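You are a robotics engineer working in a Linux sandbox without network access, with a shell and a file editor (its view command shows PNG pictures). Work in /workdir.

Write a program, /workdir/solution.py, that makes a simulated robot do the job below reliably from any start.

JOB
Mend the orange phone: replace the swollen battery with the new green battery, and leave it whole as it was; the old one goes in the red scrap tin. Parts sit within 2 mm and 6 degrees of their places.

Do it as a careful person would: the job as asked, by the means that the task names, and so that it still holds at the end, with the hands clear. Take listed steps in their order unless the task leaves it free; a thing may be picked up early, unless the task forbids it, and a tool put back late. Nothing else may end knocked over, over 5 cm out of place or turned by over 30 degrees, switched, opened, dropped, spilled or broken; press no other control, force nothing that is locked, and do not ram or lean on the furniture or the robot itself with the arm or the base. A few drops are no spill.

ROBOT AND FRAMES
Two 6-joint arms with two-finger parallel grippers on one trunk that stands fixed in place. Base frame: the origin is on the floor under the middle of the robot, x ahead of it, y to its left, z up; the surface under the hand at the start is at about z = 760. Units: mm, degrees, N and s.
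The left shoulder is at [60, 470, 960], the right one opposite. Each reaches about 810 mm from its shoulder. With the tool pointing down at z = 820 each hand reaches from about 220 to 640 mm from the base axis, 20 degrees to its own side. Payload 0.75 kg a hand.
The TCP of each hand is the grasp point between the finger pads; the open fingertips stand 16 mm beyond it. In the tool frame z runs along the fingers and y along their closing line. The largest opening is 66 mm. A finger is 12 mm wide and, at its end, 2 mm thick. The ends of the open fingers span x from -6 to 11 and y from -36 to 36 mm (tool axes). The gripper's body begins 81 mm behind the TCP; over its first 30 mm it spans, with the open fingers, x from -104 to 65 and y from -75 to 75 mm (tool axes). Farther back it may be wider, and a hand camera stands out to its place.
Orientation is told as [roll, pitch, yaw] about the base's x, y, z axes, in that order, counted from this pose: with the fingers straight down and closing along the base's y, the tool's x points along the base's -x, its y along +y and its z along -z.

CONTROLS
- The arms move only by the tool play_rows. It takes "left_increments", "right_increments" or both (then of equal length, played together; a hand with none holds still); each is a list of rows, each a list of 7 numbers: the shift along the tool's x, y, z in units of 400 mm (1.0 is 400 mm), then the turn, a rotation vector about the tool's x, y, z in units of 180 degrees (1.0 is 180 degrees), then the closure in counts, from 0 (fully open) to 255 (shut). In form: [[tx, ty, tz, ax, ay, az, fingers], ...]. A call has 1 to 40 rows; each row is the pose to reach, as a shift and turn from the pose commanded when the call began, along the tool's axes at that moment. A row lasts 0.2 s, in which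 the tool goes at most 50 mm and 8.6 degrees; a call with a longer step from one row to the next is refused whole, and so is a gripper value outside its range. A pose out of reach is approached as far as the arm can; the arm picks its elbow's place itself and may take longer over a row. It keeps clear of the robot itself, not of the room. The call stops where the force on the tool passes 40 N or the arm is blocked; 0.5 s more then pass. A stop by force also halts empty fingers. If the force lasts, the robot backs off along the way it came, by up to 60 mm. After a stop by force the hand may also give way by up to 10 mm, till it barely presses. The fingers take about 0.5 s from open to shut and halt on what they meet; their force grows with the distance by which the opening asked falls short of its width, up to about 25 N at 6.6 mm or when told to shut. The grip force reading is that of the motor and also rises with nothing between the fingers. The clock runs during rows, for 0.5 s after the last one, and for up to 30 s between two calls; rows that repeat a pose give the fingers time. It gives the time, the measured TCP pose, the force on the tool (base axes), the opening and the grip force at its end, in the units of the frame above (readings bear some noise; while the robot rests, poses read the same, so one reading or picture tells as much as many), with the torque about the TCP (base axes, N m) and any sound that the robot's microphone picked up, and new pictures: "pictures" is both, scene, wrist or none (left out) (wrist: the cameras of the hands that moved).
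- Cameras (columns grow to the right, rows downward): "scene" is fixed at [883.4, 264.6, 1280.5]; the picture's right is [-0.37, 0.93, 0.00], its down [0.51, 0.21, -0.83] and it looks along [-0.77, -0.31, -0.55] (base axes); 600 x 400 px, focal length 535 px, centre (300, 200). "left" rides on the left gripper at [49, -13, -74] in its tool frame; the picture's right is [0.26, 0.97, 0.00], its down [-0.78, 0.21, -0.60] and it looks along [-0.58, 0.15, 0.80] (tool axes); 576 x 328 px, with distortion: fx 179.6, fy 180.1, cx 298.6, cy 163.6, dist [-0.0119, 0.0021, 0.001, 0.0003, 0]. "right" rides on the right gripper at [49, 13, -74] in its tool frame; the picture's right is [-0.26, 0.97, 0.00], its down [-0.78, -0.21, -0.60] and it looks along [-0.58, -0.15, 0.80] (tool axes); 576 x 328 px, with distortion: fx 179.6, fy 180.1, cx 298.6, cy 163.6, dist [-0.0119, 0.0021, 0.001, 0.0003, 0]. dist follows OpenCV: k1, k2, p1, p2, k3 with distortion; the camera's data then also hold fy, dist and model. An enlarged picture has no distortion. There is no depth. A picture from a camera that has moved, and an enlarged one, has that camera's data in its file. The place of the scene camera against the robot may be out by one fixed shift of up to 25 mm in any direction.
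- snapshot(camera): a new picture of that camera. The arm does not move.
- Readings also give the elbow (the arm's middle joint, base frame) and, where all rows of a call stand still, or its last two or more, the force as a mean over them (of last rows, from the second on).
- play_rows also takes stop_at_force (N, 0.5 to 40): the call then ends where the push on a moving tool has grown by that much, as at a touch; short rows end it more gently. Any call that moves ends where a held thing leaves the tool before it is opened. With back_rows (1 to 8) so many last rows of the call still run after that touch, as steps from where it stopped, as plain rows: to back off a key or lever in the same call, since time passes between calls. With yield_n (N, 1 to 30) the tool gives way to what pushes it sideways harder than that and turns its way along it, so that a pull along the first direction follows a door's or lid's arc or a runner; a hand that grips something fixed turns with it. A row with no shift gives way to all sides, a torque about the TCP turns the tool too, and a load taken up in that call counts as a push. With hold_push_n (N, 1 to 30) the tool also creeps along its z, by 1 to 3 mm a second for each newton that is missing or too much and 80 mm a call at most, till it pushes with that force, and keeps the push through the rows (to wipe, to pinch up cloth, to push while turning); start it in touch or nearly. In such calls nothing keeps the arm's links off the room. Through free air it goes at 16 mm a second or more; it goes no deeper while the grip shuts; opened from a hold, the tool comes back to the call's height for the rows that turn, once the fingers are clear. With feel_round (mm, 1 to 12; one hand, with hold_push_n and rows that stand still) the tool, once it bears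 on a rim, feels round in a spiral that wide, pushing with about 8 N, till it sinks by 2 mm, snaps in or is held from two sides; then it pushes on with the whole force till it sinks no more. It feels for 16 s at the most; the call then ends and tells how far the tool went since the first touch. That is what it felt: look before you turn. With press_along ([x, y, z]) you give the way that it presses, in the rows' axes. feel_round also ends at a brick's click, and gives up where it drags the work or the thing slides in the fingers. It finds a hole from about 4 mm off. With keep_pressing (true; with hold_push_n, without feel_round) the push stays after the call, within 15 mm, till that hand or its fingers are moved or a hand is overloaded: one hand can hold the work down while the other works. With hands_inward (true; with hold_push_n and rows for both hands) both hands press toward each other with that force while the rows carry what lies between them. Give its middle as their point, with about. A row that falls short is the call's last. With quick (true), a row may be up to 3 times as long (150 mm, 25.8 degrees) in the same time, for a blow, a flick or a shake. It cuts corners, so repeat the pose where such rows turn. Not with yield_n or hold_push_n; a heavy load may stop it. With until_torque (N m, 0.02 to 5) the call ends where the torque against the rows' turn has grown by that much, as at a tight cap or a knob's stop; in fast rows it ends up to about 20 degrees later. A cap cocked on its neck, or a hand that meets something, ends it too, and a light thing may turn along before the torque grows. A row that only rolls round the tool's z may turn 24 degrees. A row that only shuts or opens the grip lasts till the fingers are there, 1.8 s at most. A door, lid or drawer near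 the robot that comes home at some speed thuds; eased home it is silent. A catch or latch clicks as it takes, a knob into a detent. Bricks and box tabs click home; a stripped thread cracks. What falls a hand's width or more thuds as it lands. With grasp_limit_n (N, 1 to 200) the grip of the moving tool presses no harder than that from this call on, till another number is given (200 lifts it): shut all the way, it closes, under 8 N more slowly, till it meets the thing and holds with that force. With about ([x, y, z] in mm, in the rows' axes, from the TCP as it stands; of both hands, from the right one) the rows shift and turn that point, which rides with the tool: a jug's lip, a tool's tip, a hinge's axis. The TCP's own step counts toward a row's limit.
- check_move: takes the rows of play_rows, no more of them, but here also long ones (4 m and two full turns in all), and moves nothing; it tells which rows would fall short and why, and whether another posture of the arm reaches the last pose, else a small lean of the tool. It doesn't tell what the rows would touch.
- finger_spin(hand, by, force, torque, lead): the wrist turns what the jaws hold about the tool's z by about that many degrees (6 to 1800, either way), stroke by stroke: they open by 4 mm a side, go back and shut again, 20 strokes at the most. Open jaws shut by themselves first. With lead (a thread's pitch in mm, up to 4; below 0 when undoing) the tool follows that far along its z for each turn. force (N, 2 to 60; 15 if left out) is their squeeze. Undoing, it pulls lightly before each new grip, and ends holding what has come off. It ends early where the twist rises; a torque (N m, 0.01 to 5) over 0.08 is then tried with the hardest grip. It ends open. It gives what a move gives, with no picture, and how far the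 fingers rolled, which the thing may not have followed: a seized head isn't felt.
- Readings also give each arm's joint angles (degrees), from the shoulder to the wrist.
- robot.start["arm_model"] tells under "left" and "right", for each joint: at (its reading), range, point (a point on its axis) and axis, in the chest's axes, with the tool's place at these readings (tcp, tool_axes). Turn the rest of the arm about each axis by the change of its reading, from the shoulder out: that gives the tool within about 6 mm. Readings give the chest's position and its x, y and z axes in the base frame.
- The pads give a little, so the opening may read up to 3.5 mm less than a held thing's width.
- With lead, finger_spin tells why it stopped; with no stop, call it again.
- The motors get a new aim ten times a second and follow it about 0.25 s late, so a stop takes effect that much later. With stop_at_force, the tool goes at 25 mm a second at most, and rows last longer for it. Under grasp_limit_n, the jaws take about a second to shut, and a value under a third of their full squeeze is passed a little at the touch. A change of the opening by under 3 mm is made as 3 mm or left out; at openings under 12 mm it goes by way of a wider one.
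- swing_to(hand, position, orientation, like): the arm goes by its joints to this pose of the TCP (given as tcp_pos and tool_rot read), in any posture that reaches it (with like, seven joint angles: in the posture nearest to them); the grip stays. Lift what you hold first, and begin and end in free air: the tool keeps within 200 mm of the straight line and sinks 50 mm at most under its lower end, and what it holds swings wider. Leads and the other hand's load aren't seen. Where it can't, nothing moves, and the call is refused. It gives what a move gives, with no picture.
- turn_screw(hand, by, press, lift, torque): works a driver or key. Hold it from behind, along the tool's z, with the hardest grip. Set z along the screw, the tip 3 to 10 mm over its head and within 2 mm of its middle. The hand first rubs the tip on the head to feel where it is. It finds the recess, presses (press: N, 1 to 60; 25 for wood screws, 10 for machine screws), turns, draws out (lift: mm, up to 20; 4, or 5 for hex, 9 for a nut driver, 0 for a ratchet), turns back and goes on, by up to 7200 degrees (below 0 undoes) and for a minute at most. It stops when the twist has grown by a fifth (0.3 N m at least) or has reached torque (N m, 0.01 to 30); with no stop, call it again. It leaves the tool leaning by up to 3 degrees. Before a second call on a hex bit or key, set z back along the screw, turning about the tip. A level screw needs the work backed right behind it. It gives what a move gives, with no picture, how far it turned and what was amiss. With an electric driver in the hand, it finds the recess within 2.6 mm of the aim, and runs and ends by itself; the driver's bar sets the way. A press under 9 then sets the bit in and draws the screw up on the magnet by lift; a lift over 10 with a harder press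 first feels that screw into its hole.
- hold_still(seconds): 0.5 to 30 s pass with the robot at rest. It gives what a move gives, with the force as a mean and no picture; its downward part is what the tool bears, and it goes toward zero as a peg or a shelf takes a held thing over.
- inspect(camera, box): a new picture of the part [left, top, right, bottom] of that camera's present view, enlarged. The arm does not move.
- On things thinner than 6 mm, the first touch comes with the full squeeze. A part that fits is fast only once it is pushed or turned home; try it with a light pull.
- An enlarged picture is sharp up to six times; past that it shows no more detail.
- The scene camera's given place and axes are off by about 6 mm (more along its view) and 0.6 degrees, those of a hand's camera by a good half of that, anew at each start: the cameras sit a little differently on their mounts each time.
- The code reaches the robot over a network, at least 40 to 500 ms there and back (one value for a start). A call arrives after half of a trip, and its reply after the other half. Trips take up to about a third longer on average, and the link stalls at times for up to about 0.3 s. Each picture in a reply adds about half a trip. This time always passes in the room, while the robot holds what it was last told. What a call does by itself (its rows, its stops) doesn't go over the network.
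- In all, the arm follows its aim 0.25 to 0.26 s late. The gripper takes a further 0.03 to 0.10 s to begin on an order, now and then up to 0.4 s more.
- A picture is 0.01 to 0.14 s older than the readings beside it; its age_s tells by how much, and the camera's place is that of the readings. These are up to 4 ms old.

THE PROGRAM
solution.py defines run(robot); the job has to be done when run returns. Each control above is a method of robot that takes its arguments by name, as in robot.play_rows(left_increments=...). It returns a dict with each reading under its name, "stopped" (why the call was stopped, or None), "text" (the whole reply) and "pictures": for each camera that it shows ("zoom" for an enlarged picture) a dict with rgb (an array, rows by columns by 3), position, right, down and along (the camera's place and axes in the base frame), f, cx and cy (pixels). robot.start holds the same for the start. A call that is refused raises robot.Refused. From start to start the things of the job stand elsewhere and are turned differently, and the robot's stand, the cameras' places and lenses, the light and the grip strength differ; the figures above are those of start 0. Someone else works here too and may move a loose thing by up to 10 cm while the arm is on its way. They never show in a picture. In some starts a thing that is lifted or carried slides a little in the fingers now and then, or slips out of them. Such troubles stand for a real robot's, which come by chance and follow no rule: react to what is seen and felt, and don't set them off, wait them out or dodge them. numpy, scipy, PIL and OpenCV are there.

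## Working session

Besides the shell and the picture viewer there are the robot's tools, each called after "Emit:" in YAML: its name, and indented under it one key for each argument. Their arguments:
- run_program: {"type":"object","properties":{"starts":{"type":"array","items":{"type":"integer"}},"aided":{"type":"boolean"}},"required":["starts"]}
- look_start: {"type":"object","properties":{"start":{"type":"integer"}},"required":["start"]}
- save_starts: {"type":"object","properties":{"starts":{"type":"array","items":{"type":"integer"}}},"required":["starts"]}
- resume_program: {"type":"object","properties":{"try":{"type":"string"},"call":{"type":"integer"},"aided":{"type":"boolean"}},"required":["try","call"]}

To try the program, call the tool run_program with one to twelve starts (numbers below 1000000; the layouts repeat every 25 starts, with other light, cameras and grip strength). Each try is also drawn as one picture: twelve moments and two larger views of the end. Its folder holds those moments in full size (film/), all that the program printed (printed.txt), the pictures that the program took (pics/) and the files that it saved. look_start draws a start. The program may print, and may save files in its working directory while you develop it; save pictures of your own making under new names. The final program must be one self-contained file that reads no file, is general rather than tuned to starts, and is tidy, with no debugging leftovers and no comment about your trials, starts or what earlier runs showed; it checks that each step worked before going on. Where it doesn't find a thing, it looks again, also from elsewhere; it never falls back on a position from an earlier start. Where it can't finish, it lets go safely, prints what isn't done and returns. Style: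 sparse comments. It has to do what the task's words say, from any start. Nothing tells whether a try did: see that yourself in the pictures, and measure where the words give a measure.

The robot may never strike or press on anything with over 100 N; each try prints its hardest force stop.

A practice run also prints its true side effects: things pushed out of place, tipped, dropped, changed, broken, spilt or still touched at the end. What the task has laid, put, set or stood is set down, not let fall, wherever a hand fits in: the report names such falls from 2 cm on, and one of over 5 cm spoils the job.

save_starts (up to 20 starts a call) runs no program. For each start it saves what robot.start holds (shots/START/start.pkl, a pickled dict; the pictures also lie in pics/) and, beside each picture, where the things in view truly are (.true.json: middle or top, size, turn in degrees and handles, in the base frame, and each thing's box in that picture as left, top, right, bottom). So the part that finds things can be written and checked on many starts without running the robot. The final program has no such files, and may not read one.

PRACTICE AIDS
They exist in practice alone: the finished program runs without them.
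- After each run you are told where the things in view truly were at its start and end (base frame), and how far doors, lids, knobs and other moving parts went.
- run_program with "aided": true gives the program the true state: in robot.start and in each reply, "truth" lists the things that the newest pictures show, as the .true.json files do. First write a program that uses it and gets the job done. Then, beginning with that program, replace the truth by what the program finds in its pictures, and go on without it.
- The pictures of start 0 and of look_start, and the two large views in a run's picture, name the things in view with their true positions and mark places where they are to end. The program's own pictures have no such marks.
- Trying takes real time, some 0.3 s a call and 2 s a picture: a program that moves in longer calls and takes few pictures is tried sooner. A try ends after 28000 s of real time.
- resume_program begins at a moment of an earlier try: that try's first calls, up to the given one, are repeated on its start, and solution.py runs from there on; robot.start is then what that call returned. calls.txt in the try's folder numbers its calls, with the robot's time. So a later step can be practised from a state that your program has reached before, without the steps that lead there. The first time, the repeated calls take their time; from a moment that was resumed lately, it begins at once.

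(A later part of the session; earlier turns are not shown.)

```bash
cd /workdir && cat src/geo.py src/see.py
```

```text
"""Replaces the swollen battery of the orange phone.

Lengths are in mm and angles in degrees. A thing's frame lies at the middle of its underside,
x toward the lens or the contacts; the door's frame is the phone's, raised to the deck.
"""
import contextlib
import math

import cv2
import numpy as np
from scipy.spatial.transform import Rotation


class Trouble(Exception):
    pass


def frame(R=np.eye(3), p=(0, 0, 0)):
    T = np.eye(4)
    T[:3, :3], T[:3, 3] = R, p
    return T


def pose(x=0, y=0, z=0, roll=0, pitch=0, yaw=0):
    return frame(Rotation.from_euler('xyz', (roll, pitch, yaw), degrees=True).as_matrix(), (x, y, z))


def inv(T):
    return frame(T[:3, :3].T, -T[:3, :3].T @ T[:3, 3])


def apply(T, P):
    return np.asarray(P, float) @ T[:3, :3].T + T[:3, 3]


def delta(x):
    return frame(Rotation.from_rotvec(x[3:], degrees=True).as_matrix(), x[:3])


def undelta(T):
    return np.r_[T[:3, 3], Rotation.from_matrix(T[:3, :3]).as_rotvec(degrees=True)]


def error(A, B):
    """Shift and turn from B to A, in the axes that both are given in."""
    return np.r_[A[:3, 3] - B[:3, 3], Rotation.from_matrix(A[:3, :3] @ B[:3, :3].T).as_rotvec(degrees=True)]


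def upright(axes):
    U, _, V = np.linalg.svd(np.array(axes, float).T)
    return U @ V


def heading(T):
    return np.degrees(np.arctan2(T[1, 0], T[0, 0]))


def lean_of(T):
    return np.degrees(np.arccos(np.clip(T[2, 2], -1, 1)))


def level(T):
    return pose(*T[:3, 3], yaw=heading(T))


def raised(T, dz):
    return frame(p=(0, 0, dz)) @ T


def moved(A, B, by=22, turn=15):
    return np.linalg.norm((A - B)[:2, 3]) > by or abs((heading(A) - heading(B) + 180) % 360 - 180) > turn


def lattice(*axes):
    return np.stack(np.meshgrid(*axes, indexing='ij'), -1).reshape(-1, len(axes)).astype(float)


BENCH = 760
UP = np.array([0, 0, 1.0])
DOWN = frame(np.diag([-1.0, 1.0, -1.0]))
TIP = frame(p=(4.5, 0, 16))


def tips(x=0, y=0, z=0, pitch=0, yaw=0):
    """A pose of the fingertips; a positive pitch leans the hand away from its camera."""
    return pose(x, y, z, 0, pitch, yaw) @ DOWN


ORANGE, RED, GREEN, GREY, DARK = range(5)
CELL = 2.0


def rise(x, low, high):
    return np.clip((x - low) / (high - low), 0, 1)


def square(n):
    return np.ones((n, n), np.uint8)


def sample(image, uv, outside=None):
    flat = uv.reshape(len(uv), -1, 2).astype(np.float32)
    border = dict(borderMode=cv2.BORDER_REPLICATE) if outside is None else dict(borderValue=outside)
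    return cv2.remap(image, flat, None, cv2.INTER_LINEAR, **border).reshape(uv.shape[:-1] + image.shape[2:])


class Picture:
    """For each colour, a picture holds how likely a pixel has it and a shade that falls at its edges."""

    def __init__(s, data):
        s.data = data
        s.rgb = data['rgb'].astype(np.float32)
        s.place = frame(upright([data['right'], data['down'], data['along']]), data['position'])
        s.hidden = np.zeros(s.rgb.shape[:2], np.float32)
        r, g, b = cv2.split(cv2.GaussianBlur(s.rgb, (0, 0), 0.8))
        total = r + g + b + 30
        redness, yellowness = (r - g) / total, (g - b) / total
        warm = rise(redness - 0.45 * yellowness, 0.055, 0.085)
        hue = rise(yellowness / np.maximum(redness, 0.01), 0.2, 0.35)
        light = total / total[total > total.mean()].mean()
        lit, bright = rise(light, 0.25, 0.4), rise(light, 0.35, 0.65)
        s.likely = [warm * hue * lit, warm * (1 - hue), rise(-redness, 0.01, 0.04) * lit,
                    bright * rise(np.abs(redness) + yellowness, 0.11, 0.07), 1 - bright]
        around = cv2.GaussianBlur(total, (0, 0), 4) + 30
        shade = 6 * (r - g) / around
        s.paleness = np.log((b + 15) / (np.maximum(r, g) + 15))
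        s.shades = [shade, shade - 3 * (g - b) / around, -shade, 10 * (b - 0.55 * r) / around, -np.sqrt(total / 100)]

    def pixels(s, P):
        d = s.data
        C = apply(inv(s.place), P)
        x, y = (C[..., i] / np.maximum(C[..., 2], 1) for i in (0, 1))
        if 'dist' in d:
            k1, k2, p1, p2, k3 = d['dist']
            r = np.minimum(x * x + y * y, 5)
            x, y = x * k + 2 * p1 * x * y + p2 * (r + 2 * x * x), y * k + p1 * (r + 2 * y * y) + 2 * p2 * x * y
        return np.stack([d['cx'] - 0.5 + d['f'] * x, d['cy'] - 0.5 + d.get('fy', d['f']) * y], -1)

    def hide(s, P):
        """Marks what lies behind the convex body with these corners."""
        hull = cv2.convexHull(np.clip(s.pixels(P), -5000, 5000).astype(np.int32))
        cv2.fillConvexPoly(s.hidden, hull, 1)

    def shows(s, uv):
        return sample(s.hidden, uv, outside=1) < 0.01


def outline(u0, u1, half, r0=0.0, r1=0.0, step=1.5):
    """Points and outward normals round a rectangle with corner radii r0 at u0 and r1 at u1."""
    out = []
    for u, r, s in ((u0, r0, -1), (u1, r1, 1)):
        out += [(u, v, s, 0) for v in np.arange(-half + r + step / 2, half - r, step)]
        for t in (-1, 1):
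            for a in np.arange(step / 2, r * np.pi / 2, step) / max(r, 1e-6):
                nu, nv = s * np.cos(a), t * np.sin(a)
                out.append((u - s * r + r * nu, t * (half - r) + r * nv, nu, nv))
    for t in (-1, 1):
        out += [(u, t * half, 0, t) for u in np.arange(u0 + r0 + step / 2, u1 - r1, step)]
    return np.array(out, float)


def walls(points, low, high, colour):
    """Edges of an upright wall: its foot where it faces the camera, its top where it doesn't."""
    u = points[:, 0]
    return np.c_[points, low + 0 * u, high + 0 * u, colour + 0 * u]


def prism(*parts):
    E = np.vstack(parts)

    def edges(eye):
        near = ((eye[:2] - E[:, :2]) * E[:, 2:4]).sum(1) > 0
        N = np.c_[E[:, 2:4], np.zeros(len(E))]
        return np.c_[E[:, :2], np.where(near, E[:, 4], E[:, 5])], N, np.cross(N, (0, 0, 1.0)), E[:, 6].astype(int)
    return edges


def finger_edges(opening):
    P, N, D = [], [], []
    for s in (-1, 1):
        y = s * opening / 2
        for start, along, normal in (((5, y, 0), (-10, 0, 0), (0, 0, 1)),
                                     ((-5, y, 0), (-3.7, s * 0.95, -12), (-1, 0, 0.3)),
                                     ((5, y + s * 1.7, 0), (2.44, s * 5.2, -12), (0, s, 0.65))):
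            P.append(start + np.linspace(0.12, 0.88, 16)[:, None] * along)
            N.append(np.tile(normal, (16, 1)))
            D.append(np.tile(along, (16, 1)) / 12)
    return lambda eye: (np.vstack(P), np.vstack(N).astype(float), np.vstack(D), np.full(96, DARK))


def finger_corners(opening, side, depths=(0, 75)):
    return np.array([(x, side * (opening / 2 + y), 0.5 - d) for d in depths
                     for x in (-5.5 - 0.31 * d, 5.5 + 0.2 * d) for y in (0.08 * d - 0.5, 2.2 + 0.43 * d)])


def area(u0, u1, half, weight):
    P = lattice(np.arange(u0 + 0.5, u1), np.arange(0.5 - half, half))
    return np.c_[P, np.full(len(P), weight / len(P))]


def ring(u0, u1, half, weight):
    P = np.vstack([outline(u0 - d, u1 + d, half + d, step=1)[:, :2] for d in range(3, 10)])
    return np.c_[P, np.full(len(P), -weight / len(P))]


def patch(u0, u1, half, weight=1.0):
    """Weighted points that favour a colour inside a rectangle and its absence round it."""
    return np.vstack([area(u0, u1, half, weight), ring(u0, u1, half, weight)])


def between(u, low, high):
    return (u > low) & (u < high)


class Kind:
    """A thing's box, patches of colour and edges; if it looks the same turned about a middle, a spot may tell."""

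    def __init__(s, u0, u1, half, top, patches=None, edges=None, middle=None, spot=None, face=None):
        s.low, s.high = np.array([u0, -half, 0.0]), np.array([u1, half, top])
        s.top = top
        s.corners = lattice(*zip(s.low - 0.7, s.high + 0.7))
        s.sole = lattice(np.linspace(u0, u1, 9), np.linspace(-half, half, 5), (0,))
        s.patches, s.edges, s.middle, s.spot, s.face = patches, edges, middle, spot, face or top

    def span(s, grip):
        """The size along the closing line of a grip."""
        return round(np.abs(grip[:3, 1]) @ (s.high - s.low))

    def end_for_end(s, T):
        return T if s.middle is None else T @ pose(2 * s.middle, yaw=180)


def skirt(points, top):
    return walls(points, np.where(between(points[:, 0], -42, -18), top, top - 5), top, ORANGE)


SHELL = outline(-56, 56, 24, 9, 9)
LENS = walls(outline(39.4, 48.6, 4.6, 4.6, 4.6) * (1, 1, -1, -1), 14.1, 14.1, ORANGE)
HEAD = np.vstack([walls(SHELL[SHELL[:, 0] > 26], 6.5, 14, ORANGE), LENS])
TAIL = skirt(SHELL[SHELL[:, 0] < 26], 14)


def shut_phone(door):
    turn = door[:2, :2].T
    tail = np.c_[TAIL[:, :2] @ turn + door[:2, 3], TAIL[:, 2:4] @ turn, TAIL[:, 4:]]
    return Kind(-56, 56, 24, 14, {ORANGE: patch(-56, 56, 24)}, prism(HEAD, tail), 0, (41, 47, 3))


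def bare_phone():
    cap, body = outline(26.3, 56, 24, 0, 9), SHELL[SHELL[:, 0] < 24]
    patches = {ORANGE: patch(26, 56, 24, 0.6), DARK: np.vstack([area(-54, -38, 22, 0.4), ring(-56, 56, 24, 0.4)])}
    edges = prism(HEAD, walls(cap[cap[:, 2] < 0] * (1, 1, -1, -1), 14, 14, DARK),
                  walls(body, 0, np.where(between(body[:, 0], -27, 7), 6.5, 9), DARK))
    return Kind(-56, 56, 24, 14, patches, edges, face=12)


def battery(colour, spot, *marks):
    """A battery with its label up, and the same with its blank back up."""
    label = outline(-26.5, 22.4, 17)
    front = prism(walls(label, np.where(label[:, 2] > 0, 5.2, 0), 5.2, colour), *marks)
    back = prism(walls(outline(-26.5, 26.5, 17), 0, 5.2, colour))
    return (Kind(-26.5, 26.5, 17, 5.2, {colour: patch(-26.5, 22.4, 17, 1.25)}, front, -2, spot),
            Kind(-26.5, 26.5, 17, 5.2, {colour: patch(-26.5, 26.5, 17, 1.25)}, back, 0))


STICKER = walls(outline(-23.25, -14.85, 12.15) * (1, 1, -1, -1), 5.2, 5.2, GREEN)
SHUT, OPEN = shut_phone(np.eye(4)), bare_phone()
DOOR = Kind(-56, 25.8, 24, 5, {ORANGE: patch(-56, 25.8, 24)}, prism(skirt(outline(-56, 25.8, 24, 9, 0), 5)), -15, (-48, -42, 6))
NEW, NEW_BACK = battery(GREEN, (-23, -16, 10), STICKER)
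OLD, OLD_BACK = battery(GREY, None)
TIN = Kind(-55, 55, 45, 22, {RED: patch(-55, 55, 45)}, prism(walls(outline(-54.2, 54.2, 44.2, 7.5, 7.5, 2), 5, 22, RED)), 0, face=18)
REST = Kind(-40, 40, 30, 16)


def search(pic, kind, near, reach):
    """Level poses whose patches suit the picture, with their scores: the best by another pose, then the best in reach."""
    span = np.arange(-reach - 80, reach + 80.1, CELL)
    P = near[:3, 3] + lattice(span, span, (kind.face,)).reshape(len(span), -1, 3)
    uv = pic.pixels(P)
    shown = pic.shows(uv)
    maps = {c: np.where(shown, sample(pic.likely[c], uv), 0.3).astype(np.float32) for c in kind.patches}
    away = np.hypot(*np.meshgrid(span, span))
    close, far = [], []
    for turn in range(-180, 180, 5) if kind.middle is None else range(-90, 90, 5):
        yaw = heading(near) + turn
        score = np.where(away > reach, -9, -away / 4000)
        for colour, points in kind.patches.items():
            kernel = np.zeros((91, 91), np.float32)
            cells = np.round(points[:, :2] @ pose(yaw=yaw)[:2, :2].T / CELL + 45).astype(int)
            np.add.at(kernel, tuple(cells.T), points[:, 2])
            score += cv2.filter2D(maps[colour], -1, kernel)
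        for found, part in [(far, score)] + [(close, np.where(away < 16, score, -9))] * (abs(turn) <= 10):
            found.append((part.max(), pose(*P.reshape(-1, 3)[part.argmax(), :2], near[2, 3], yaw=yaw)))
    best = [max(close, key=lambda f: f[0])]
    for score, T in sorted(far, key=lambda f: -f[0]):
        if len(best) < 5 and all(score > other or moved(T, kept, 15, 25) for other, kept in best):
            best.append((score, T))
    return best


def facing(pic, T, kind, like):
    """The pose or the same end for end: whichever has the pale spot in its place, else the one more like another."""
    def evidence(A):
        def paleness(points):
            return sample(pic.paleness, pic.pixels(apply(A, np.c_[points[:, :2], np.full(len(points), kind.top)]))).mean()

        likeness = 0.015 * A[:3, 0] @ like[:3, 0]
        if kind.spot is None:
            return likeness
        return likeness + paleness(area(*kind.spot, 1)) - paleness(outline(*np.add(kind.spot, (-3, 3, 3))))

    return max(T, kind.end_for_end(T), key=evidence)


def printed(pic, T):
    """Whether the upper face of a battery bears print."""
    uv = pic.pixels(apply(T, lattice(np.arange(-22, 22, 0.4), np.arange(-12, 12, 0.4), (NEW.top,)).reshape(-1, 60, 3)))
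    grey = cv2.blur(sample(pic.rgb, uv).sum(-1) + 30, (2, 2))
    ink = cv2.morphologyEx(grey, cv2.MORPH_CLOSE, square(9)) > 1.2 * grey
    return bool((ink & pic.shows(uv)).mean() > 0.03)


def normals(pic, T, P, N, D):
    uv = pic.pixels(apply(T, P))
    t = pic.pixels(apply(T, P + 0.05 * D)) - uv
    n = np.c_[t[:, 1], -t[:, 0]] / (np.linalg.norm(t, axis=1)[:, None] + 1e-9)
    return uv, n * np.sign(((pic.pixels(apply(T, P + 0.05 * N)) - uv) * n).sum(1))[:, None]


def shades_at(pic, colour, uv, blur=0):
    out = np.zeros(uv.shape[:-1])
    for c in np.unique(colour):
        shade = cv2.GaussianBlur(pic.shades[c], (0, 0), blur) if blur else pic.shades[c]
        out[colour == c] = sample(shade, uv[colour == c])
    return out


def best_shift(pic, T, edges, shifts, gap):
    """The pose shifted so that the strongest steps of colour fall on its edges."""
    P, N, D, colour = edges(apply(inv(T), pic.place[:3, 3]))
    n = gap * normals(pic, T, P, N, D)[1][:, None]
    uv = pic.pixels(apply(T, P[:, None] + shifts))
    step = shades_at(pic, colour, uv - n, gap / 2) - shades_at(pic, colour, uv + n, gap / 2)
    return T @ frame(p=shifts[(np.clip(step, -0.7, 0.7) * pic.shows(uv - n) * pic.shows(uv + n)).sum(0).argmax()])


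def halfway(pic, uv, n):
    """How far along n the colour is half way from one side's to the other's."""
    offset = np.zeros(len(uv))
    for _ in range(2):
        c = sample(pic.rgb, uv[:, None] + (offset[:, None] + np.arange(-3, 3.1, 0.5))[..., None] * n[:, None])
        inner, outer = c[:, :2].mean(1), c[:, -2:].mean(1)
        share = np.einsum('ijk,ik->ij', c[:, 2:-2] - outer[:, None], inner - outer) / (((inner - outer) ** 2).sum(1)[:, None] + 1)
        offset = np.clip(offset + (np.clip(share, -0.2, 1.2).mean(1) - 0.5) * 4.5, -2, 2)
    return offset


def fit(pic, T, edges, radii, sigma):
    """Draws a thing's edges onto those of the picture. Gives the pose and the share of edges found."""
    prior = T
    for radius in radii:
        P, N, D, colour = edges(apply(inv(T), pic.place[:3, 3]))
        uv, n = normals(pic, T, P, N, D)
        shown = pic.shows(uv + 2 * n) & pic.shows(uv - 2 * n)
        if shown.sum() < 30:
            return T, 0.0
        s = np.arange(-radius - 1, radius + 1.01, 0.5)
        line = uv[:, None] + s[None, :, None] * n[:, None]
        profile, clear = shades_at(pic, colour, line), pic.shows(line)
        step = (profile[:, :-4] - profile[:, 4:]) * clear[:, :-4] * clear[:, 4:]
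        k = np.clip(step.argmax(1), 1, step.shape[1] - 2)
        a, b, c = (step[np.arange(len(k)), k + j] for j in (-1, 0, 1))
        ok = shown & (b >= a) & (b >= c) & (b > 0.07)
        target = (uv * n).sum(1) + s[k + 2] + halfway(pic, uv + s[k + 2, None] * n, n)
        for turn in range(5):
            at = (pic.pixels(apply(T, P)) * n).sum(1)
            J = np.stack([(pic.pixels(apply(T @ delta(e * 0.01), P)) * n).sum(1) - at for e in np.eye(6)], 1) / 0.01
            scale = max(0.5, radius / (2 + 2 * turn))
            w = ok * np.clip(b / 0.25, 0, 1) / (1 + ((target - at) / scale) ** 2) ** 2
            hold = np.diag((4 * scale / np.asarray(sigma, float)) ** 2)
            T = T @ delta(np.linalg.solve(J.T @ (J * w[:, None]) + hold, J.T @ (w * (target - at)) + hold @ undelta(inv(T) @ prior)))
    pic.last = dict(uv=uv, ok=ok, shown=shown, res=target - at, P=P, b=b)  #DEV
    return T, (ok & (np.abs(target - at) < 1.5)).sum() / shown.sum()


def track(pic, guesses, kind, turns):
    """Fits a thing that lies within a centimetre and about these angles of one of the guessed poses."""
    sigma, span = (50, 50, 50, *turns), np.arange(-10, 10.1)
    fits = []
    for T in guesses:
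        fits.append(fit(pic, T, kind.edges, (10, 6, 3, 2), sigma))
        if fits[-1][1] < 0.9:
            shifted = best_shift(pic, T, kind.edges, lattice(span, span, (0,)), 4)
            fits.append(fit(pic, shifted, kind.edges, (8, 5, 3, 2), sigma))
    return max(fits, key=lambda result: result[1])


def gauge(pic, T):
    """Fits the shut phone's cap and door each by itself. Gives its pose, the door's offset and the share of edges found."""
    wide, flat = (16, 10, 6, 3, 2), (50, 50, 0.001, 0.001, 0.001, 20)
    T = fit(pic, T, prism(HEAD), wide, flat)[0]
    offset = inv(T) @ best_shift(pic, T, prism(TAIL), lattice(range(-16, 1), range(-10, 11), (0,)), 5)
    for radii in [wide] + [(6, 3, 2)] * 5:
        cap, door = fit(pic, T, prism(HEAD), radii, flat)[0], fit(pic, T @ offset, prism(TAIL), radii, flat)[0]
        offset = inv(cap) @ door
        T, share = fit(pic, cap, shut_phone(offset).edges, radii, (50, 50, 50, 15, 15, 20))
    return T, offset, share


def candidates(pic, kind, near, reach, tilt):
    """Likely poses of a thing within reach of another pose, each with its merit."""
    found, sigma = [], (20, 20, 10, tilt, tilt, 10)
    for score, T in search(pic, kind, near, reach):
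        if score > 0.25:
            T = facing(pic, fit(pic, T, kind.edges, (6, 4, 3), sigma)[0], kind, near)
            T, share = fit(pic, T, kind.edges, (4, 3), sigma)
            if share > 0.4 and score + share > 1.1:
                found.append((score + share, T))
                found[-1] += (score, share)  #DEV
    pic.found = np.round([f[2:] for f in sorted(found, key=lambda f: -f[0])], 2).tolist()  #DEV
    if found: fit(pic, max(found, key=lambda f: f[0])[1], kind.edges, (3,), sigma)  #DEV
    return found
```

```bash
cd /workdir && cat src/arm.py src/bench.py
```

```text
SAG = np.array([0, 0.5, 0.1, 0, 0, 0])
BAND = np.array([0.15, 1.0, 0.4, 0.15, 0.15, 0.12])
NEGLIGIBLE = np.array([0.04, 0.04, 0.08, 0.15, 0.12, 0.25])
STIFFNESS = np.array([1.3, 4.5, 3.7, 0.9, 2.6, 0.15])
SPARE = np.array([10, 4, 5, 10, 5, 12])
WIDE = 66
TOUCH = 6
GENTLE, FIRM = 10, 200
BULGES = np.array([(-108, -15, -97), (-108, 15, -97), (50, 0, -75), (0, -55, -50), (0, 55, -50)])
STAND_FRONT, STAND_TOP = 215, 820


class Chain:
    """Kinematics of one arm's six joints, out to the fingertips."""

    def __init__(s, start, side):
        m = start['arm_model'][side]
        s.used = use = np.linalg.norm(m['axis'], axis=1) > 0.5
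        s.at, s.range = np.array(m['at'])[use], np.array(m['range'])[use]
        s.point = np.array(m['point'])[use] + start['chest position']
        s.axis = np.array(m['axis'])[use]
        s.axis /= np.linalg.norm(s.axis, axis=1)[:, None]
        s.tip = frame(upright(m['tool_axes']), np.add(m['tcp'], start['chest position'])) @ TIP
        middle = s.point[4] + s.axis[4] * ((s.point[5] - s.point[4]) @ s.axis[4])
        s.wrist = apply(inv(s.tip), middle)
        s.links = np.linalg.norm([s.point[2] - s.point[1], middle - s.point[2]], axis=1)
        s.zeros = s.posture(s.tip)
        s.signs = np.sign((s.posture(s.fk(s.at + 2)) - s.zeros + 180) % 360 - 180)

    def forward(s, q):
        T, axes, points = np.eye(4), [], []
        turns = Rotation.from_rotvec(s.axis * (q - s.at)[:, None], degrees=True).as_matrix()
        for a, p, R in zip(s.axis, s.point, turns):
            axes.append(T[:3, :3] @ a)
            points.append(apply(T, p))
            T = T @ frame(R, p - R @ p)
        T, axes = T @ s.tip, np.array(axes)
        return T, np.vstack([np.cross(axes, T[:3, 3] - points).T * np.pi / 180, axes.T]), points

    def fk(s, q):
        return s.forward(q)[0]

    def posture(s, T):
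        """The joint angles in closed form, but for their zeros and signs; None out of reach."""
        x, y, h = T[:3, :3] @ s.wrist + T[:3, 3] - s.point[1]
        upper, fore = s.links
        chord = math.hypot(x, y, h)
        if not 150 < chord < upper + fore - 1:
            return None
        azimuth, slope = math.atan2(y, x), math.acos(h / chord)
        shoulder = slope - math.acos((upper ** 2 + chord ** 2 - fore ** 2) / (2 * upper * chord))
        elbow = slope + math.acos((fore ** 2 + chord ** 2 - upper ** 2) / (2 * fore * chord))
        c, n, C, N = math.cos(azimuth), math.sin(azimuth), math.cos(elbow), math.sin(elbow)
        R = np.array([[c * C, n * C, -N], [-n, c, 0], [c * N, n * N, C]]) @ T[:3, :3]
        return np.degrees([azimuth, shoulder, elbow - shoulder, math.atan2(R[1, 2], R[0, 2]),
                           math.acos(min(R[2, 2], 1)), math.atan2(R[2, 1], -R[2, 0])])

    def guess(s, T):
        angles = s.posture(T)
        return None if angles is None else (s.at + s.signs * (angles - s.zeros) + 180) % 360 - 180

    def strain(s, poses, twists):
        """Near zero for easy poses, above one near a limit of the arm, low over the stand or with much turning."""
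        cost = 0
        for T in poses:
            q, P = s.guess(T), apply(T, BULGES)
            headroom = P[P[:, 0] < STAND_FRONT, 2].min(initial=np.inf) - STAND_TOP
            if not s.within(q, SPARE) or abs(q[3]) > 85 or q[4] < 14 or headroom < 15:
                return np.inf
            cost += max(1 - (s.range[1, 1] - q[1] - SPARE[1]) / 18, 0) ** 2 + 0.5 * (q[5] / 150) ** 8 + (q[3] / 70) ** 4
            cost += 3 * (headroom < 48)
            twists.append(q[5] - q[0])
        return cost + (np.ptp(twists) / 170) ** 4

    def ik(s, T, q=None):
        q = s.guess(T) if q is None else q
        if q is None:
            return None
        for _ in range(40):
            A, J, _ = s.forward(q)
            e = error(T, A)
            if np.abs(e).max() < 0.003:
                return q
            step = np.linalg.solve(J.T @ J + 1e-4 * np.eye(6), J.T @ e)
            q = q + step * min(1, 20 / np.abs(step).max())
        return None

    def nearest(s, T):
        """The joint angles for a pose, or for one close by if it lies just out of reach; else None."""
        chord = apply(T, s.wrist) - s.point[1]
        length = np.linalg.norm(chord)
        q = s.ik(frame(p=-chord / length * np.clip(length + 5 - s.links.sum(), 0, 20)) @ T)
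        return np.clip(q, s.range[:, 0] + 2, s.range[:, 1] - 2) if s.within(q, -1) else None

    def within(s, q, margin):
        return q is not None and np.all((q > s.range[:, 0] + margin) & (q < s.range[:, 1] - margin))


class Rig:
    """Both hands; `catches` counts the latches heard to take, less those heard to let go."""

    def __init__(s, robot):
        s.robot, s.catches = robot, 0
        s.hands = [Hand(s, side) for side in ('left', 'right')]

    def call(s, control, **arguments):
        reply = getattr(s.robot, control)(**arguments)
        heard = ' '.join(line for line in reply['text'].split('\n') if line.startswith('heard'))
        s.catches += heard.count('snap') - heard.count('pop')
        if heard and control != 'play_rows': note('HEARD in', control, heard)  #DEV
        return reply

    def play(s, paths, hold=0, **options):
        """Plays a list of commanded poses for each hand given."""
        count = max(map(len, paths.values())) + hold
        for first in range(0, count, 40):
            part = {h: (p + p[-1:] * count)[first:min(first + 40, count)] for h, p in paths.items()}
            reply = s.call('play_rows', **options, **{h.side + '_increments': h.rows(p) for h, p in part.items()})
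            lost = bool(reply['stopped']) or 'out of reach' in reply['text']
            for h in s.hands:
                reset = bool(reply['stopped']) or (lost and h in part)
                h.update(reply, None if reset else part[h][-1] if h in part else h.command)
            log(s, part, reply)  #DEV
            if lost:
                raise Trouble(reply['stopped'] or 'a pose was out of reach')

    def load(s, forces):
        """Adds a force to what each given hand exerts, by bending its joints' aims."""
        bends = {h: force @ h.chain.forward(h.q)[1][:3] * 0.18 / np.pi / STIFFNESS for h, force in forces.items()}
        s.play({h: h.ramp(h.aim + bend, 4) for h, bend in bends.items()}, hold=3)

    def relax(s, *hands):
        if hands:
            s.play({h: h.ramp(h.q - SAG, 6) for h in hands}, hold=1)


class Hand:
    """T is the fingertips' pose: the motors' reading, put right in lean and height by what the camera saw."""

    def __init__(s, rig, side):
        s.rig, s.side = rig, side
        start = rig.robot.start
        s.chain = Chain(start, side)
        s.asked, s.span, s.skew, s.lift = WIDE, 0, np.eye(3), 0
        s.update(start, None)
        s.view = Picture(start['pictures'][side])
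        s.mount = s.told_mount = inv(s.T) @ s.view.place

    @property
    def T(s):
        return frame(s.skew @ s.reading[:3, :3], s.reading[:3, 3] + (0, 0, s.lift))

    def raw(s, T):
        return frame(s.skew.T @ T[:3, :3], T[:3, 3] - (0, 0, s.lift))

    def true_up(s, T):
        """Takes the measure from a thing seen flat on the bench, and gives its pose anew."""
        seen = inv(s.T) @ T
        s.skew = level(T)[:3, :3] @ T[:3, :3].T @ s.skew
        s.lift += BENCH - (s.T @ seen)[2, 3]
        return s.T @ seen

    def strain(s, *poses):
        return s.chain.strain([s.raw(T) for T in poses], [])

    def effort(s, T):
        """The strain of a pose that is reached from the present one."""
        return s.chain.strain([s.raw(T)], [s.q[5] - s.q[0]])

    def update(s, reply, command):
        def read(name):
            return reply[f'{s.side}_{name}']
        s.reading = pose(*read('tcp_pos'), *read('tool_rot')) @ DOWN @ TIP
        s.force = np.array(reply.get(s.side + '_mean force', read('ft_force')), float)
        s.opening = read('opening')
        angles = np.array(read('joint angles'))[s.chain.used]
        q = s.chain.ik(s.reading, angles)
        q = angles if q is None else q
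        aim = None if command is None else s.chain.ik(command, q)
        if aim is None:
            aim, s.slack = q, np.clip(SAG, -BAND, BAND)
        else:
            s.slack = np.clip(s.slack + aim - s.aim - (q - s.q), -BAND, BAND)
        s.q, s.aim, s.command = q, aim, s.reading if command is None else command

    def rows(s, path):
        start = TIP @ inv(s.command)
        fingers = int(round(255 * (1 - s.asked / WIDE)))
        steps = [undelta(start @ T @ inv(TIP)) for T in path]
        return [[*map(float, x[:3] / 400), *map(float, x[3:] / 180), fingers] for x in steps]

    def ramp(s, aim, speed=8):
        """Commands that lead gently from the present joint aims to these."""
        x = undelta(inv(s.command) @ s.chain.fk(aim))
        n = int(max(np.linalg.norm(x[:3]) / speed, np.linalg.norm(x[3:]) / 4)) + 1
        return [s.chain.fk(s.aim + (aim - s.aim) * k / n) for k in range(1, n + 1)]

    def travel(s, *goals, speed=25, load=np.zeros((1, 3))):
        """Goes along straight lines, higher where a load would swing down, and leads each joint by its friction's lag."""
        q, T, slack, path = s.q, s.reading, s.slack, []
        surplus = s.aim - (q + slack - SAG)
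        for end in (s.chain.nearest(s.raw(goal)) for goal in goals):
            if end is None:
                raise Trouble(f'the {s.side} hand cannot reach there')
            goal = s.chain.fk(end)
            n = int(max(np.linalg.norm(goal[:3, 3] - T[:3, 3]) / speed, np.abs(end - q).max() / 5, 2)) + 1
            last = q
            for t in np.arange(1, n + 1) / n:
                guess = q + (end - q) * t
                via = frame(s.chain.fk(guess)[:3, :3], T[:3, 3] + (goal - T)[:3, 3] * t)
                dip = np.dot([apply(A, load)[:, 2].min() for A in (T, goal, via)], (1 - t, t, -1))
                here = s.chain.ik(raised(via, max(dip, 0)), guess)
                here = here if s.chain.within(here, 1.5) else guess
                slack = np.clip(slack + 3 * (here - last), -BAND, BAND)
                surplus, last = surplus * 0.5, here
                path.append(s.chain.fk(here + slack - SAG + surplus))
            q, T = end, goal
        s.rig.play({s: smoothed(s.command, path)}, hold=1)

    def nudge(s, goal, gain=0.75):
        """One correction toward a goal. Tells whether the tips bear on something that keeps them from sinking."""
        height, end = s.T[2, 3], s.chain.ik(s.raw(goal), s.q)
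        if not s.chain.within(end, 1):
            raise Trouble(f'the {s.side} hand cannot reach there')
        e = end - s.q
        step = np.where(np.abs(e) > NEGLIGIBLE, e * gain + (np.sign(e) * BAND - s.slack) * 0.7, 0)
        s.rig.play({s: s.ramp(s.aim + step, 15)})
        return s.force[2] > (TOUCH if s.T[2, 3] > max(height - 0.4, goal[2, 3]) else 2 * TOUCH)

    def settle(s, goal, tolerance):
        """Corrects until the tips are within these bounds along, across and above the goal."""
        axes = level(goal @ DOWN)[:3, :3]
        for _ in range(12):
            e = error(s.T, goal)
            if np.all(np.abs(e[:3] @ axes) < tolerance) and np.abs(e[3:]).max() < 1.2 or s.nudge(goal):
                break
        note(s.side, 'settled', _, error(s.T, goal)[:3] @ axes, e[3:], 'F', s.force)  #DEV

    def lower(s, goal, step=1.5):
        """Sinks toward the goal in short steps until it bears on something."""
        for _ in range(30):
            above = s.T[2, 3] - goal[2, 3]
            if above < 0.3 or s.nudge(raised(goal, max(above - step / 0.75, 0))):
                break
        note(s.side, 'lowered', _, error(s.T, goal), 'F', s.force)  #DEV

    def jaws(s, opening, squeeze=FIRM):
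        s.asked = opening
        s.rig.play({s: [s.command]}, hold=5 if opening == 0 else 3, grasp_limit_n=squeeze)

    def holds(s):
        return abs(s.opening + 0.5 - s.span) < 3

    def picture(s, around=None, margin=10):
        """The camera's whole view, or the part round these points enlarged."""
        s.view.place = s.T @ s.mount
        if around is None:
            data = s.rig.call('snapshot', camera=s.side)['pictures'][s.side]
        else:
            full = np.array(s.view.rgb.shape[1::-1])
            uv = np.clip(s.view.pixels(around), 0, full)
            lo, hi = uv.min(0) - margin, uv.max(0) + margin
            size = full * np.clip(((hi - lo) / full).max(), 1 / 6, 1)
            lo = np.clip((lo + hi - size) / 2, 0, full - size)
            data = s.rig.call('inspect', camera=s.side, box=[int(x) for x in (*lo, *(lo + size))])['pictures']['zoom']
        return s.masked(Picture(data), s.T)

    def masked(s, pic, T):
        pic.place, pic.hidden[:] = T @ s.mount, 0
        for side in (-1, 1):
            pic.hide(apply(T, finger_corners(s.opening, side)))
        return pic

    def would_see(s, T, P, body):
        """Which points would show with the tips at this pose and a body in the way."""
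        s.masked(s.view, T).hide(body)
        return s.view.shows(s.view.pixels(P))

    def calibrate(s, earlier):
        """Finds where the camera really sits from its view of the open fingers, and gives the share of their edges found.

        The fingers are dark and stay put in the picture, so each pixel is taken from the lightest view so far.
        """
        s.mount = s.told_mount
        pic = s.picture(apply(s.T, finger_edges(WIDE)(None)[0]), 22)
        earlier.append(pic.rgb)
        merged = Picture({**pic.data, 'rgb': np.max(earlier, axis=0)})
        merged.place = pic.place
        shape, span = finger_edges(s.opening), np.arange(-18, 19, 2)
        T = best_shift(merged, s.T, shape, lattice(span, span, span), 5)
        T, share = fit(merged, T, shape, (8, 4, 3, 2), (50, 50, 50, 2, 2, 2))
        note(s.side, 'calibration', undelta(inv(s.T) @ T), share)  #DEV
        draw(merged, f'fit{s.rig.robot.n:03d}_fingers', 1)  #DEV
        s.mount = inv(T) @ pic.place
        return share


def smoothed(start, path):
    """The path with poses put in where a step would be too long for one row."""
    out = []
    for T in path:
        x = undelta(inv(start) @ T)
        n = int(max(np.linalg.norm(x[:3]) / 40, np.linalg.norm(x[3:]) / 8)) + 1
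        out += [start @ delta(x * k / n) for k in range(1, n + 1)]
        start = T
    return out



class Thing:
    """A thing where it was last seen; `place` is its pose in the hand or the phone that has it, if any.

    `misses` counts the looks that failed, `upsets` the drops and failed grips after which it may lie askew.
    Its `grips` also serve to seat it, its `spares` only to move it. Its `kind` is its `back` while it lies upside down.
    """

    def __init__(s, name, kind, back=None, z=BENCH, grips=(), spares=(), seat=None, pull=None, squeeze=FIRM):
        s.name, s.kind, s.front, s.back, s.seat, s.pull = name, kind, kind, back, seat, pull
        s.grips, s.spares, s.squeeze = list(grips), list(spares), squeeze
        s.within, s.place, s.misses, s.upsets = None, pose(420, 60, z), 1, 0

    @property
    def T(s):
        return s.place if s.within is None else s.within.T @ s.place

    @T.setter
    def T(s, T):
        s.place = T if s.within is None else inv(s.within.T) @ T

    def pass_to(s, within):
        T, s.within = s.T, within
        s.T = T

    def clamped(s):
        """The pose with its sides flat between the jaws that hold it."""
        G = inv(s.place) @ DOWN
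        turn = pose(yaw=90 * round(heading(G) / 90))
        G = inv(turn) @ G
        return s.within.T @ inv(turn @ tips(G[0, 3], 0, G[2, 3], -math.degrees(math.asin(G[2, 0]))))

    def box(s):
        return apply(s.T, s.kind.corners)

    def footprint(s, T):
        return apply(pose(*T[:2, 3], BENCH, yaw=heading(T)), s.kind.sole)

    def gap(s, P):
        """The distance of points from the thing's box, below zero inside it."""
        local = apply(inv(level(s.T)), P)
        out = np.maximum(s.kind.low - local, local - s.kind.high)
        out[..., 2] = local[..., 2] - s.kind.top
        return np.linalg.norm(np.maximum(out, 0), axis=-1) + np.minimum(out.max(-1), 0)

    def tried(s, grip):
        """Makes a grip dearer, and after an upset all grips at the same place."""
        def spot(G):
            return G[0, 3], s.kind.span(G)

        for known in (s.grips, s.spares):
            known[:] = [(cost + 0.4 * (G is grip) + 0.7 * (s.upsets and spot(G) == spot(grip)), G) for cost, G in known]

    def covers(s, T):
        return s.gap(np.r_[T[:2, 3], BENCH]) < 0


def cast(eye, P, z):
    """Where points appear at this height, seen from the eye."""
    return eye + (P - eye) * (z - eye[2]) / (P[..., 2:] - eye[2])


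def at_height(pic, T, z):
    return pose(*cast(pic.place[:3, 3], T[:3, 3], z), yaw=heading(T))


class Bench:
    """A map of how far each place on the bench is from its edge and from clutter."""
    XS, YS = np.arange(150, 700, CELL), np.arange(-450, 520, CELL)

    def __init__(s, pic, things):
        P = lattice(s.XS, s.YS, (BENCH,)).reshape(len(s.XS), -1, 3)
        rgb = cv2.medianBlur(sample(pic.rgb, pic.pixels(P), outside=0), 5)
        total = rgb.sum(-1) + 30
        covered = np.zeros(total.shape, np.uint8)
        for thing in things:
            cells = s.cells(cast(pic.place[:3, 3], thing.box(), BENCH))
            cv2.fillConvexPoly(covered, cv2.convexHull(cells.astype(np.int32)), 1)
        beside = (cv2.dilate(covered, square(31)) > 0) & (total > 60)
        covered = cv2.dilate(covered, square(17)) > 0
        beside &= ~covered
        hue, light = (rgb[..., 0] - rgb[..., 1]) / total, total / np.median(total[beside])
        even = cv2.morphologyEx(light, cv2.MORPH_GRADIENT, square(5)) < 0.2
        bare = even & (light > 0.68) & (np.abs(hue - np.median(hue[beside])) < 0.05)
        labels = cv2.connectedComponents(cv2.morphologyEx((bare | covered).astype(np.uint8), cv2.MORPH_OPEN, square(9)))[1]
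        bare = labels == np.bincount(labels[covered]).argmax()
        holes = cv2.connectedComponents((~bare).astype(np.uint8))[1]
        bare |= ~np.isin(holes, holes[cv2.erode((~bare).astype(np.uint8), square(8)) > 0])
        hull = np.zeros(total.shape, np.uint8)
        cv2.fillConvexPoly(hull, cv2.convexHull(np.argwhere(bare & ~covered)[:, ::-1].astype(np.int32)), 1)
        s.room = cv2.distanceTransform(np.pad(hull * bare, 1), cv2.DIST_L2, 5)[1:-1, 1:-1] * CELL
        s.ends = s.YS[np.flatnonzero(hull.any(0))[[0, -1]]]
        s.shift = np.zeros(3)

    def cells(s, P):
        return (P[..., 1::-1] - (s.YS[0], s.XS[0])) / CELL

    def margin(s, P):
        return sample(s.room, s.cells(P - s.shift), outside=0)

    def past_ends(s, T, radius):
        return max(T[1, 3] + radius - s.ends[1], s.ends[0] + radius - T[1, 3], 0)
```

```bash
cd /workdir && cat src/plan.py
```

```text
HOLD = tips(30, 0, 3.5, 32)
BAY = pose(-10, 0, 6.5)
CARRY = BENCH + 36
PLAY = 11
END_GRIP = tips(20, 0, 4.5, 33)
STANDING_UP = [tips(20, 0, 12 + 46 * math.sin(math.radians(a)), 33 - a) for a in (0, 30, 60, 93)]
LAYING_OVER = [tips(22 + 46 * math.cos(math.radians(a)), 0, 46 * math.sin(math.radians(a)), a / 4 - 83) for a in range(93, 166, 12)]


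def grips(places, height, pitches, yaws=(0, 180), cost=0):
    """Poses of the fingertips on a thing, each with a cost that grows along the lists."""
    return [(cost + 0.5 * i + 0.1 * j + 0.3 * k, tips(u, 0, height + 5 * abs(math.sin(math.radians(p))), p, yaw))
            for i, u in enumerate(places) for j, p in enumerate(pitches) for k, yaw in enumerate(yaws)]


def crowding(gap, least, ample):
    return np.where(gap < least, np.inf, 3 * rise(gap, ample, least) ** 2)


def cheapest(options, what):
    best = min(options, key=lambda option: option[0], default=(np.inf,))
    if best[0] == np.inf:
        raise Trouble('found no ' + what)
    return best


class Site:
    """The things on the bench, and the choice of places, hands and grips for them."""

    def __init__(s, hands):
        s.hands, s.bench = hands, None
        pitches = (10, 0, 20, -10, 30, -20)
        handling = dict(grips=grips((0,), 1.6, pitches), seat=BAY, pull=tips(-2, 0, 1.8, 18, 180),
                        spares=grips((-14, 12), 1.6, pitches, cost=1.2) + grips((0,), 1.6, pitches, (90, -90), 1.5))
        s.phone = Thing('phone', SHUT, grips=grips((0, 14), 2.5, (0, 10, -10, 20, 30, -20)), squeeze=GENTLE)
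        s.door = Thing('door', DOOR, grips=grips((-8,), 0.7, (20, 10, 30, 0), (180,)),
                       spares=grips((-8, -32, 14), 0.7, pitches, (180, 0), 0.6), seat=pose(z=9), pull=tips(-8, 0, 1.2, 21, 180))
        s.old = Thing('swollen battery', OLD, OLD_BACK, **handling)
        s.new = Thing('new battery', NEW, NEW_BACK, BENCH + REST.top, **handling)
        s.tin, s.rest = Thing('tin', TIN), Thing('battery rest', REST)
        s.things = [s.phone, s.new, s.tin, s.door, s.old, s.rest]
        for part in (s.door, s.old):
            s.assign(part, s.phone, part.seat)

    def assign(s, thing, within, place):
        thing.within, thing.place, thing.misses, thing.upsets = within, place, 0, 0
        s.phone.kind = shut_phone(s.door.place) if s.door.within is s.phone else OPEN

    def lying(s, but=None):
        return [thing for thing in s.things if thing.within is None and thing is not but]

    def held(s, hand):
        return next((thing for thing in s.things if thing.within is hand), None)

    def clear(s, thing):
        return all(other.gap(thing.footprint(thing.T)).min() > 8 for other in s.lying(but=thing))

    def doubtful(s, thing, T):
        """The label in the empty bay looks much like the swollen battery."""
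        return thing is s.old and thing.within is None and s.phone.covers(T)

    def find(s, pic, thing, near, reach, tilt, least=0):
        found = [f for f in candidates(pic, thing.kind, near, reach, tilt) if f[0] > least]
        return max(found, key=lambda f: f[0] - 0.3 * s.doubtful(thing, f[1]))[1] if found else None

    def spot(s, pic, thing, near, reach):
        """A thing's level pose as seen from afar, where other green things may pass for the new battery; else None."""
        T = s.find(pic, thing, near, reach, 3, 1.55 if thing is s.new and not thing.upsets else 0)
        return None if T is None else at_height(pic, T, near[2, 3])

    def scrapped(s):
        note('scrapped', s.tin.gap(s.old.box() * (1, 1, 0)).max(), (s.old.T - s.tin.T)[2, 3])  #DEV
        overhang = s.tin.gap(s.old.box() * (1, 1, 0)).max()
        return overhang < 3 and (s.old.T - s.tin.T)[2, 3] < (9 if overhang < -2 else 6)

    def places(s, thing, headings, centre=(400, 20), span=(140, 300)):
        """Level poses on the bench that are free for a thing, each with a cost for being cramped."""
        middles = lattice(*(c + np.arange(-r, r + 1, 10) for c, r in zip(centre, span)), (BENCH,))
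        found = []
        for yaw in headings:
            R = pose(yaw=yaw)[:3, :3]
            P = middles[:, None] + thing.kind.sole @ R.T
            cost = crowding(s.bench.margin(P).min(1), 12, 50)
            for other in s.lying(but=thing):
                cost += crowding(other.gap(P).min(1), 10, 45)
            found += [(c, frame(R, p)) for c, p in zip(cost, middles) if c < np.inf]
        return found

    def clearances(s, thing, T, grip):
        """The other things, each with its distance from the open fingers."""
        fingers = [finger_corners(thing.kind.span(grip) + PLAY, side, (0, 8, 16, 24, 32)) for side in (-1, 1)]
        P = apply(T @ grip, np.vstack(fingers))
        return [(other, other.gap(P).min()) for other in s.lying(but=thing) if not other.covers(T)]

    def hindrance(s, thing, T, grip):
        return sum(3 * rise(gap, 12, 0) ** 2 for _, gap in s.clearances(thing, T, grip))

    def overtopped(s, thing, grip):
        """By how much the things near the open fingers stand higher than the one to be gripped."""
        tops = [other.box()[:, 2].max() for other, gap in s.clearances(thing, thing.T, grip) if gap < 12]
        return np.clip(max(tops, default=0) - thing.box()[:, 2].max(), 0, 20)

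    def hemming(s, thing, grip, near):
        """The other things this near the open fingers, if the thing lies flat on the bench beside them."""
        if thing.within or any(other.covers(thing.T) for other in s.lying(but=thing)):
            return []
        return [other for other, gap in s.clearances(thing, thing.T, grip)
                if gap < near and lean_of(thing.T) < (20 if other is s.tin else 9)]

    def way_out(s, hand, thing, grip):
        """The shift along the closing line that gives a thing the most room."""
        def room(shift):
            T = thing.T @ frame(p=shift * grip[:3, 1])
            sole = thing.footprint(T)
            gap = min(s.bench.margin(sole).min() + 8, *(other.gap(sole).min() for other in s.lying(but=thing)))
            return gap - abs(shift) / 5 - 2 * s.hindrance(thing, T, grip) - hand.strain(level(T) @ grip)

        return max((0, -12, 12, -20, 20), key=room)

    def route(s, thing, start, goals, seating=False):
        """The best way to bring a thing to one of the goals: its cost, the hand, the grip and the goal."""
        best = np.inf, None, None, None
        ways = [(cost + hand.strain(start @ grip, goal @ grip), hand, grip, goal)
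                for hand in s.hands for cost, grip in thing.grips + thing.spares * (not seating) for goal in goals]
        for cost, hand, grip, goal in sorted(ways, key=lambda way: way[0]):
            if cost >= best[0]:
                break
            cost += s.hindrance(thing, start, grip) + s.hindrance(thing, goal, grip)
            best = min(best, (cost, hand, grip, goal), key=lambda way: way[0])
        return best

    def stopover(s, thing, goals, seating):
        """A place to change hands or grips on the way to the goals."""
        places = sorted(s.places(thing, range(0, 360, 30), span=(140, 120)), key=lambda place: place[0] + place[1][0, 3] / 100)
        ways = ((cost + s.route(thing, thing.T, [T])[0] + s.route(thing, T, goals, seating)[0], T) for cost, T in places[:700:7])
        return cheapest(ways, f'way to carry the {thing.name}')[1]

    def roles(s, T):
        """The cost of opening the phone at this pose, the hand that holds it down and the hand that pulls."""
        return min(((holder.strain(T @ HOLD) + max(worker.strain(T @ part.seat @ part.pull) for part in (s.door, s.old)), holder, worker)
                    for holder, worker in (s.hands, s.hands[::-1])), key=lambda roles: roles[0])

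    def in_tin(s):
        return [level(s.tin.T) @ pose(z=4, yaw=yaw) for yaw in range(0, 360, 30)]

    def workplace(s):
        """A pose of the phone that both hands reach well, near to the tin and the new battery."""
        def onward(T):
            worker, pull = s.roles(T)[2], s.old.pull
            to_tin = min(worker.strain(T @ BAY @ pull, goal @ pull) for goal in s.in_tin())
            return min(to_tin, 3) + min(s.route(s.new, s.new.T, [T @ BAY], True)[0], 4) + min(s.route(s.phone, s.phone.T, [T])[0], 5)

        headings = [side + turn for side in (-90, 90) for turn in range(-40, 41, 10)]
        places = [(cost + s.roles(T)[0] + s.hindrance(s.phone, T, HOLD), T) for cost, T in s.places(s.phone, headings, (360, 0), (100, 100))
                  if s.roles(T)[0] < np.inf]
        places = sorted(places, key=lambda place: place[0])[:600:3]
        return cheapest(((cost + onward(T), T) for cost, T in places), 'place on the bench that both hands reach')[1]

    def aside(s, thing, onward=lambda T: 0):
        """A free place near the hand for what it holds."""
        hand, T = thing.within, thing.T
        grip = inv(thing.place)
        places = [(cost + onward(P), P) for cost, P in s.places(thing, heading(T) + np.arange(-90, 91, 30))]
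        return cheapest(((cost + 2 * hand.effort(P @ grip) + np.linalg.norm((P - T)[:2, 3]) / 150 + (1 - P[:3, 0] @ T[:3, 0]) / 2, P)
                         for cost, P in places), f'free place for the {thing.name}')[1]

    def turning(s, T):
        """The cost of turning a battery over at this pose, the hand for it and the pose with the end to be gripped ahead."""
        def cost(hand, A):
            path = [A @ G for G in (END_GRIP, STANDING_UP[1], LAYING_OVER[0], LAYING_OVER[-1])]
            return 2 * hand.strain(*path) + rise(s.bench.margin(apply(A, [(140, 0, 0), (-110, 0, 0)])), 30, 0).sum()

        return min(((cost(hand, A), hand, A) for hand in s.hands for A in (T, T @ pose(yaw=180))), key=lambda way: way[0])

    def lookout(s, part):
        """Where to hold a part near its seat so that the hand sees most of the phone; after a miss, a new place."""
        hand, grip, seat = part.within, inv(part.place), s.phone.T @ part.seat
        marks = np.vstack(list(OPEN.patches.values()))[::5]
        P = apply(raised(s.phone.T, OPEN.face), marks * (1, 1, 0))
        options = []
        for u, v in lattice(range(-45, 46, 15), range(-75, 76, 25)):
            T = pose(*seat[:2, 3], CARRY, yaw=heading(seat)) @ pose(u, v)
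            unseen = np.average(~hand.would_see(T @ grip, P, apply(T, part.kind.corners)), weights=np.abs(marks[:, 2]))
            overhang = rise(s.bench.margin(apply(T, part.kind.sole)).min(), 25, 0)
            way = np.linalg.norm((T - part.T)[:2, 3])
            options.append((5 * (unseen + overhang) + hand.effort(T @ grip) + way / 300 + s.phone.misses * (way < 40), T))
        return cheapest(options, 'view of the phone')[1]

    def near(s, thing, home):
        """The free place nearest to where a thing lay."""
        places = s.places(thing, [heading(home)], home[:2, 3], (100, 100))
        return cheapest(((cost + np.linalg.norm((T - home)[:2, 3]) / 4, T) for cost, T in places), f'free place for the {thing.name}')[1]

    def backdrops(s, hand):
        """A few poses, well apart, in which a hand's camera has bare bench behind the open fingers; the best first."""
        edges, options, chosen = finger_edges(WIDE)(None)[0][::5], [], []
        for x, y, yaw in lattice(range(280, 481, 20), range(-240, 241, 20), range(-60, 61, 30)):
            T = tips(x, y, BENCH + 80, yaw=yaw)
            P = cast((T @ hand.mount)[:3, 3], apply(T, edges), BENCH)
            room = np.min([s.bench.margin(P)] + [other.gap(P) for other in s.lying()], axis=0)
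            way = np.linalg.norm((T - hand.T)[:2, 3])
            options.append((10 * (rise(room, 50, 0) ** 2).mean() + hand.effort(T) + s.bench.past_ends(T, 110) / 20 + way / 500, T))
        for cost, T in sorted(options, key=lambda option: option[0]):
            if cost < np.inf and len(chosen) < 5 and all(moved(T, other, 50, 180) for other in chosen):
                chosen.append(T)
        return chosen

    def parking(s, hand, eye):
        """A pose to the hand's own side in which the arm hides the work least from the scene camera."""
        targets = np.vstack([lattice((300, 400, 500), (-100, 0, 100), (BENCH,))] + [thing.T[:3, 3] for thing in s.lying()])
        rays = (targets - eye) / np.linalg.norm(targets - eye, axis=1)[:, None]
        side = 1 if hand.side == 'left' else -1
        options = []
        for x, y, z in lattice((230, 300, 370, 440), (220, 280, 340), (960, 1060)):
            T = tips(x, side * y, z)
            if hand.strain(T) < np.inf:
                joints = np.vstack([hand.chain.forward(hand.chain.guess(T))[2], T[:3, 3]])
                links = np.linspace(joints[1:-1], joints[2:], 6).reshape(-1, 1, 3)
                hidden = rise(np.linalg.norm(np.cross(links - eye, rays), axis=-1).min(0), 130, 40).sum()
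                options.append((hidden + s.bench.past_ends(T, 70) / 10 + np.linalg.norm((x - 300, y - 280, z - 960)) / 200, T))
        return cheapest(options, 'place to park')[1]
```

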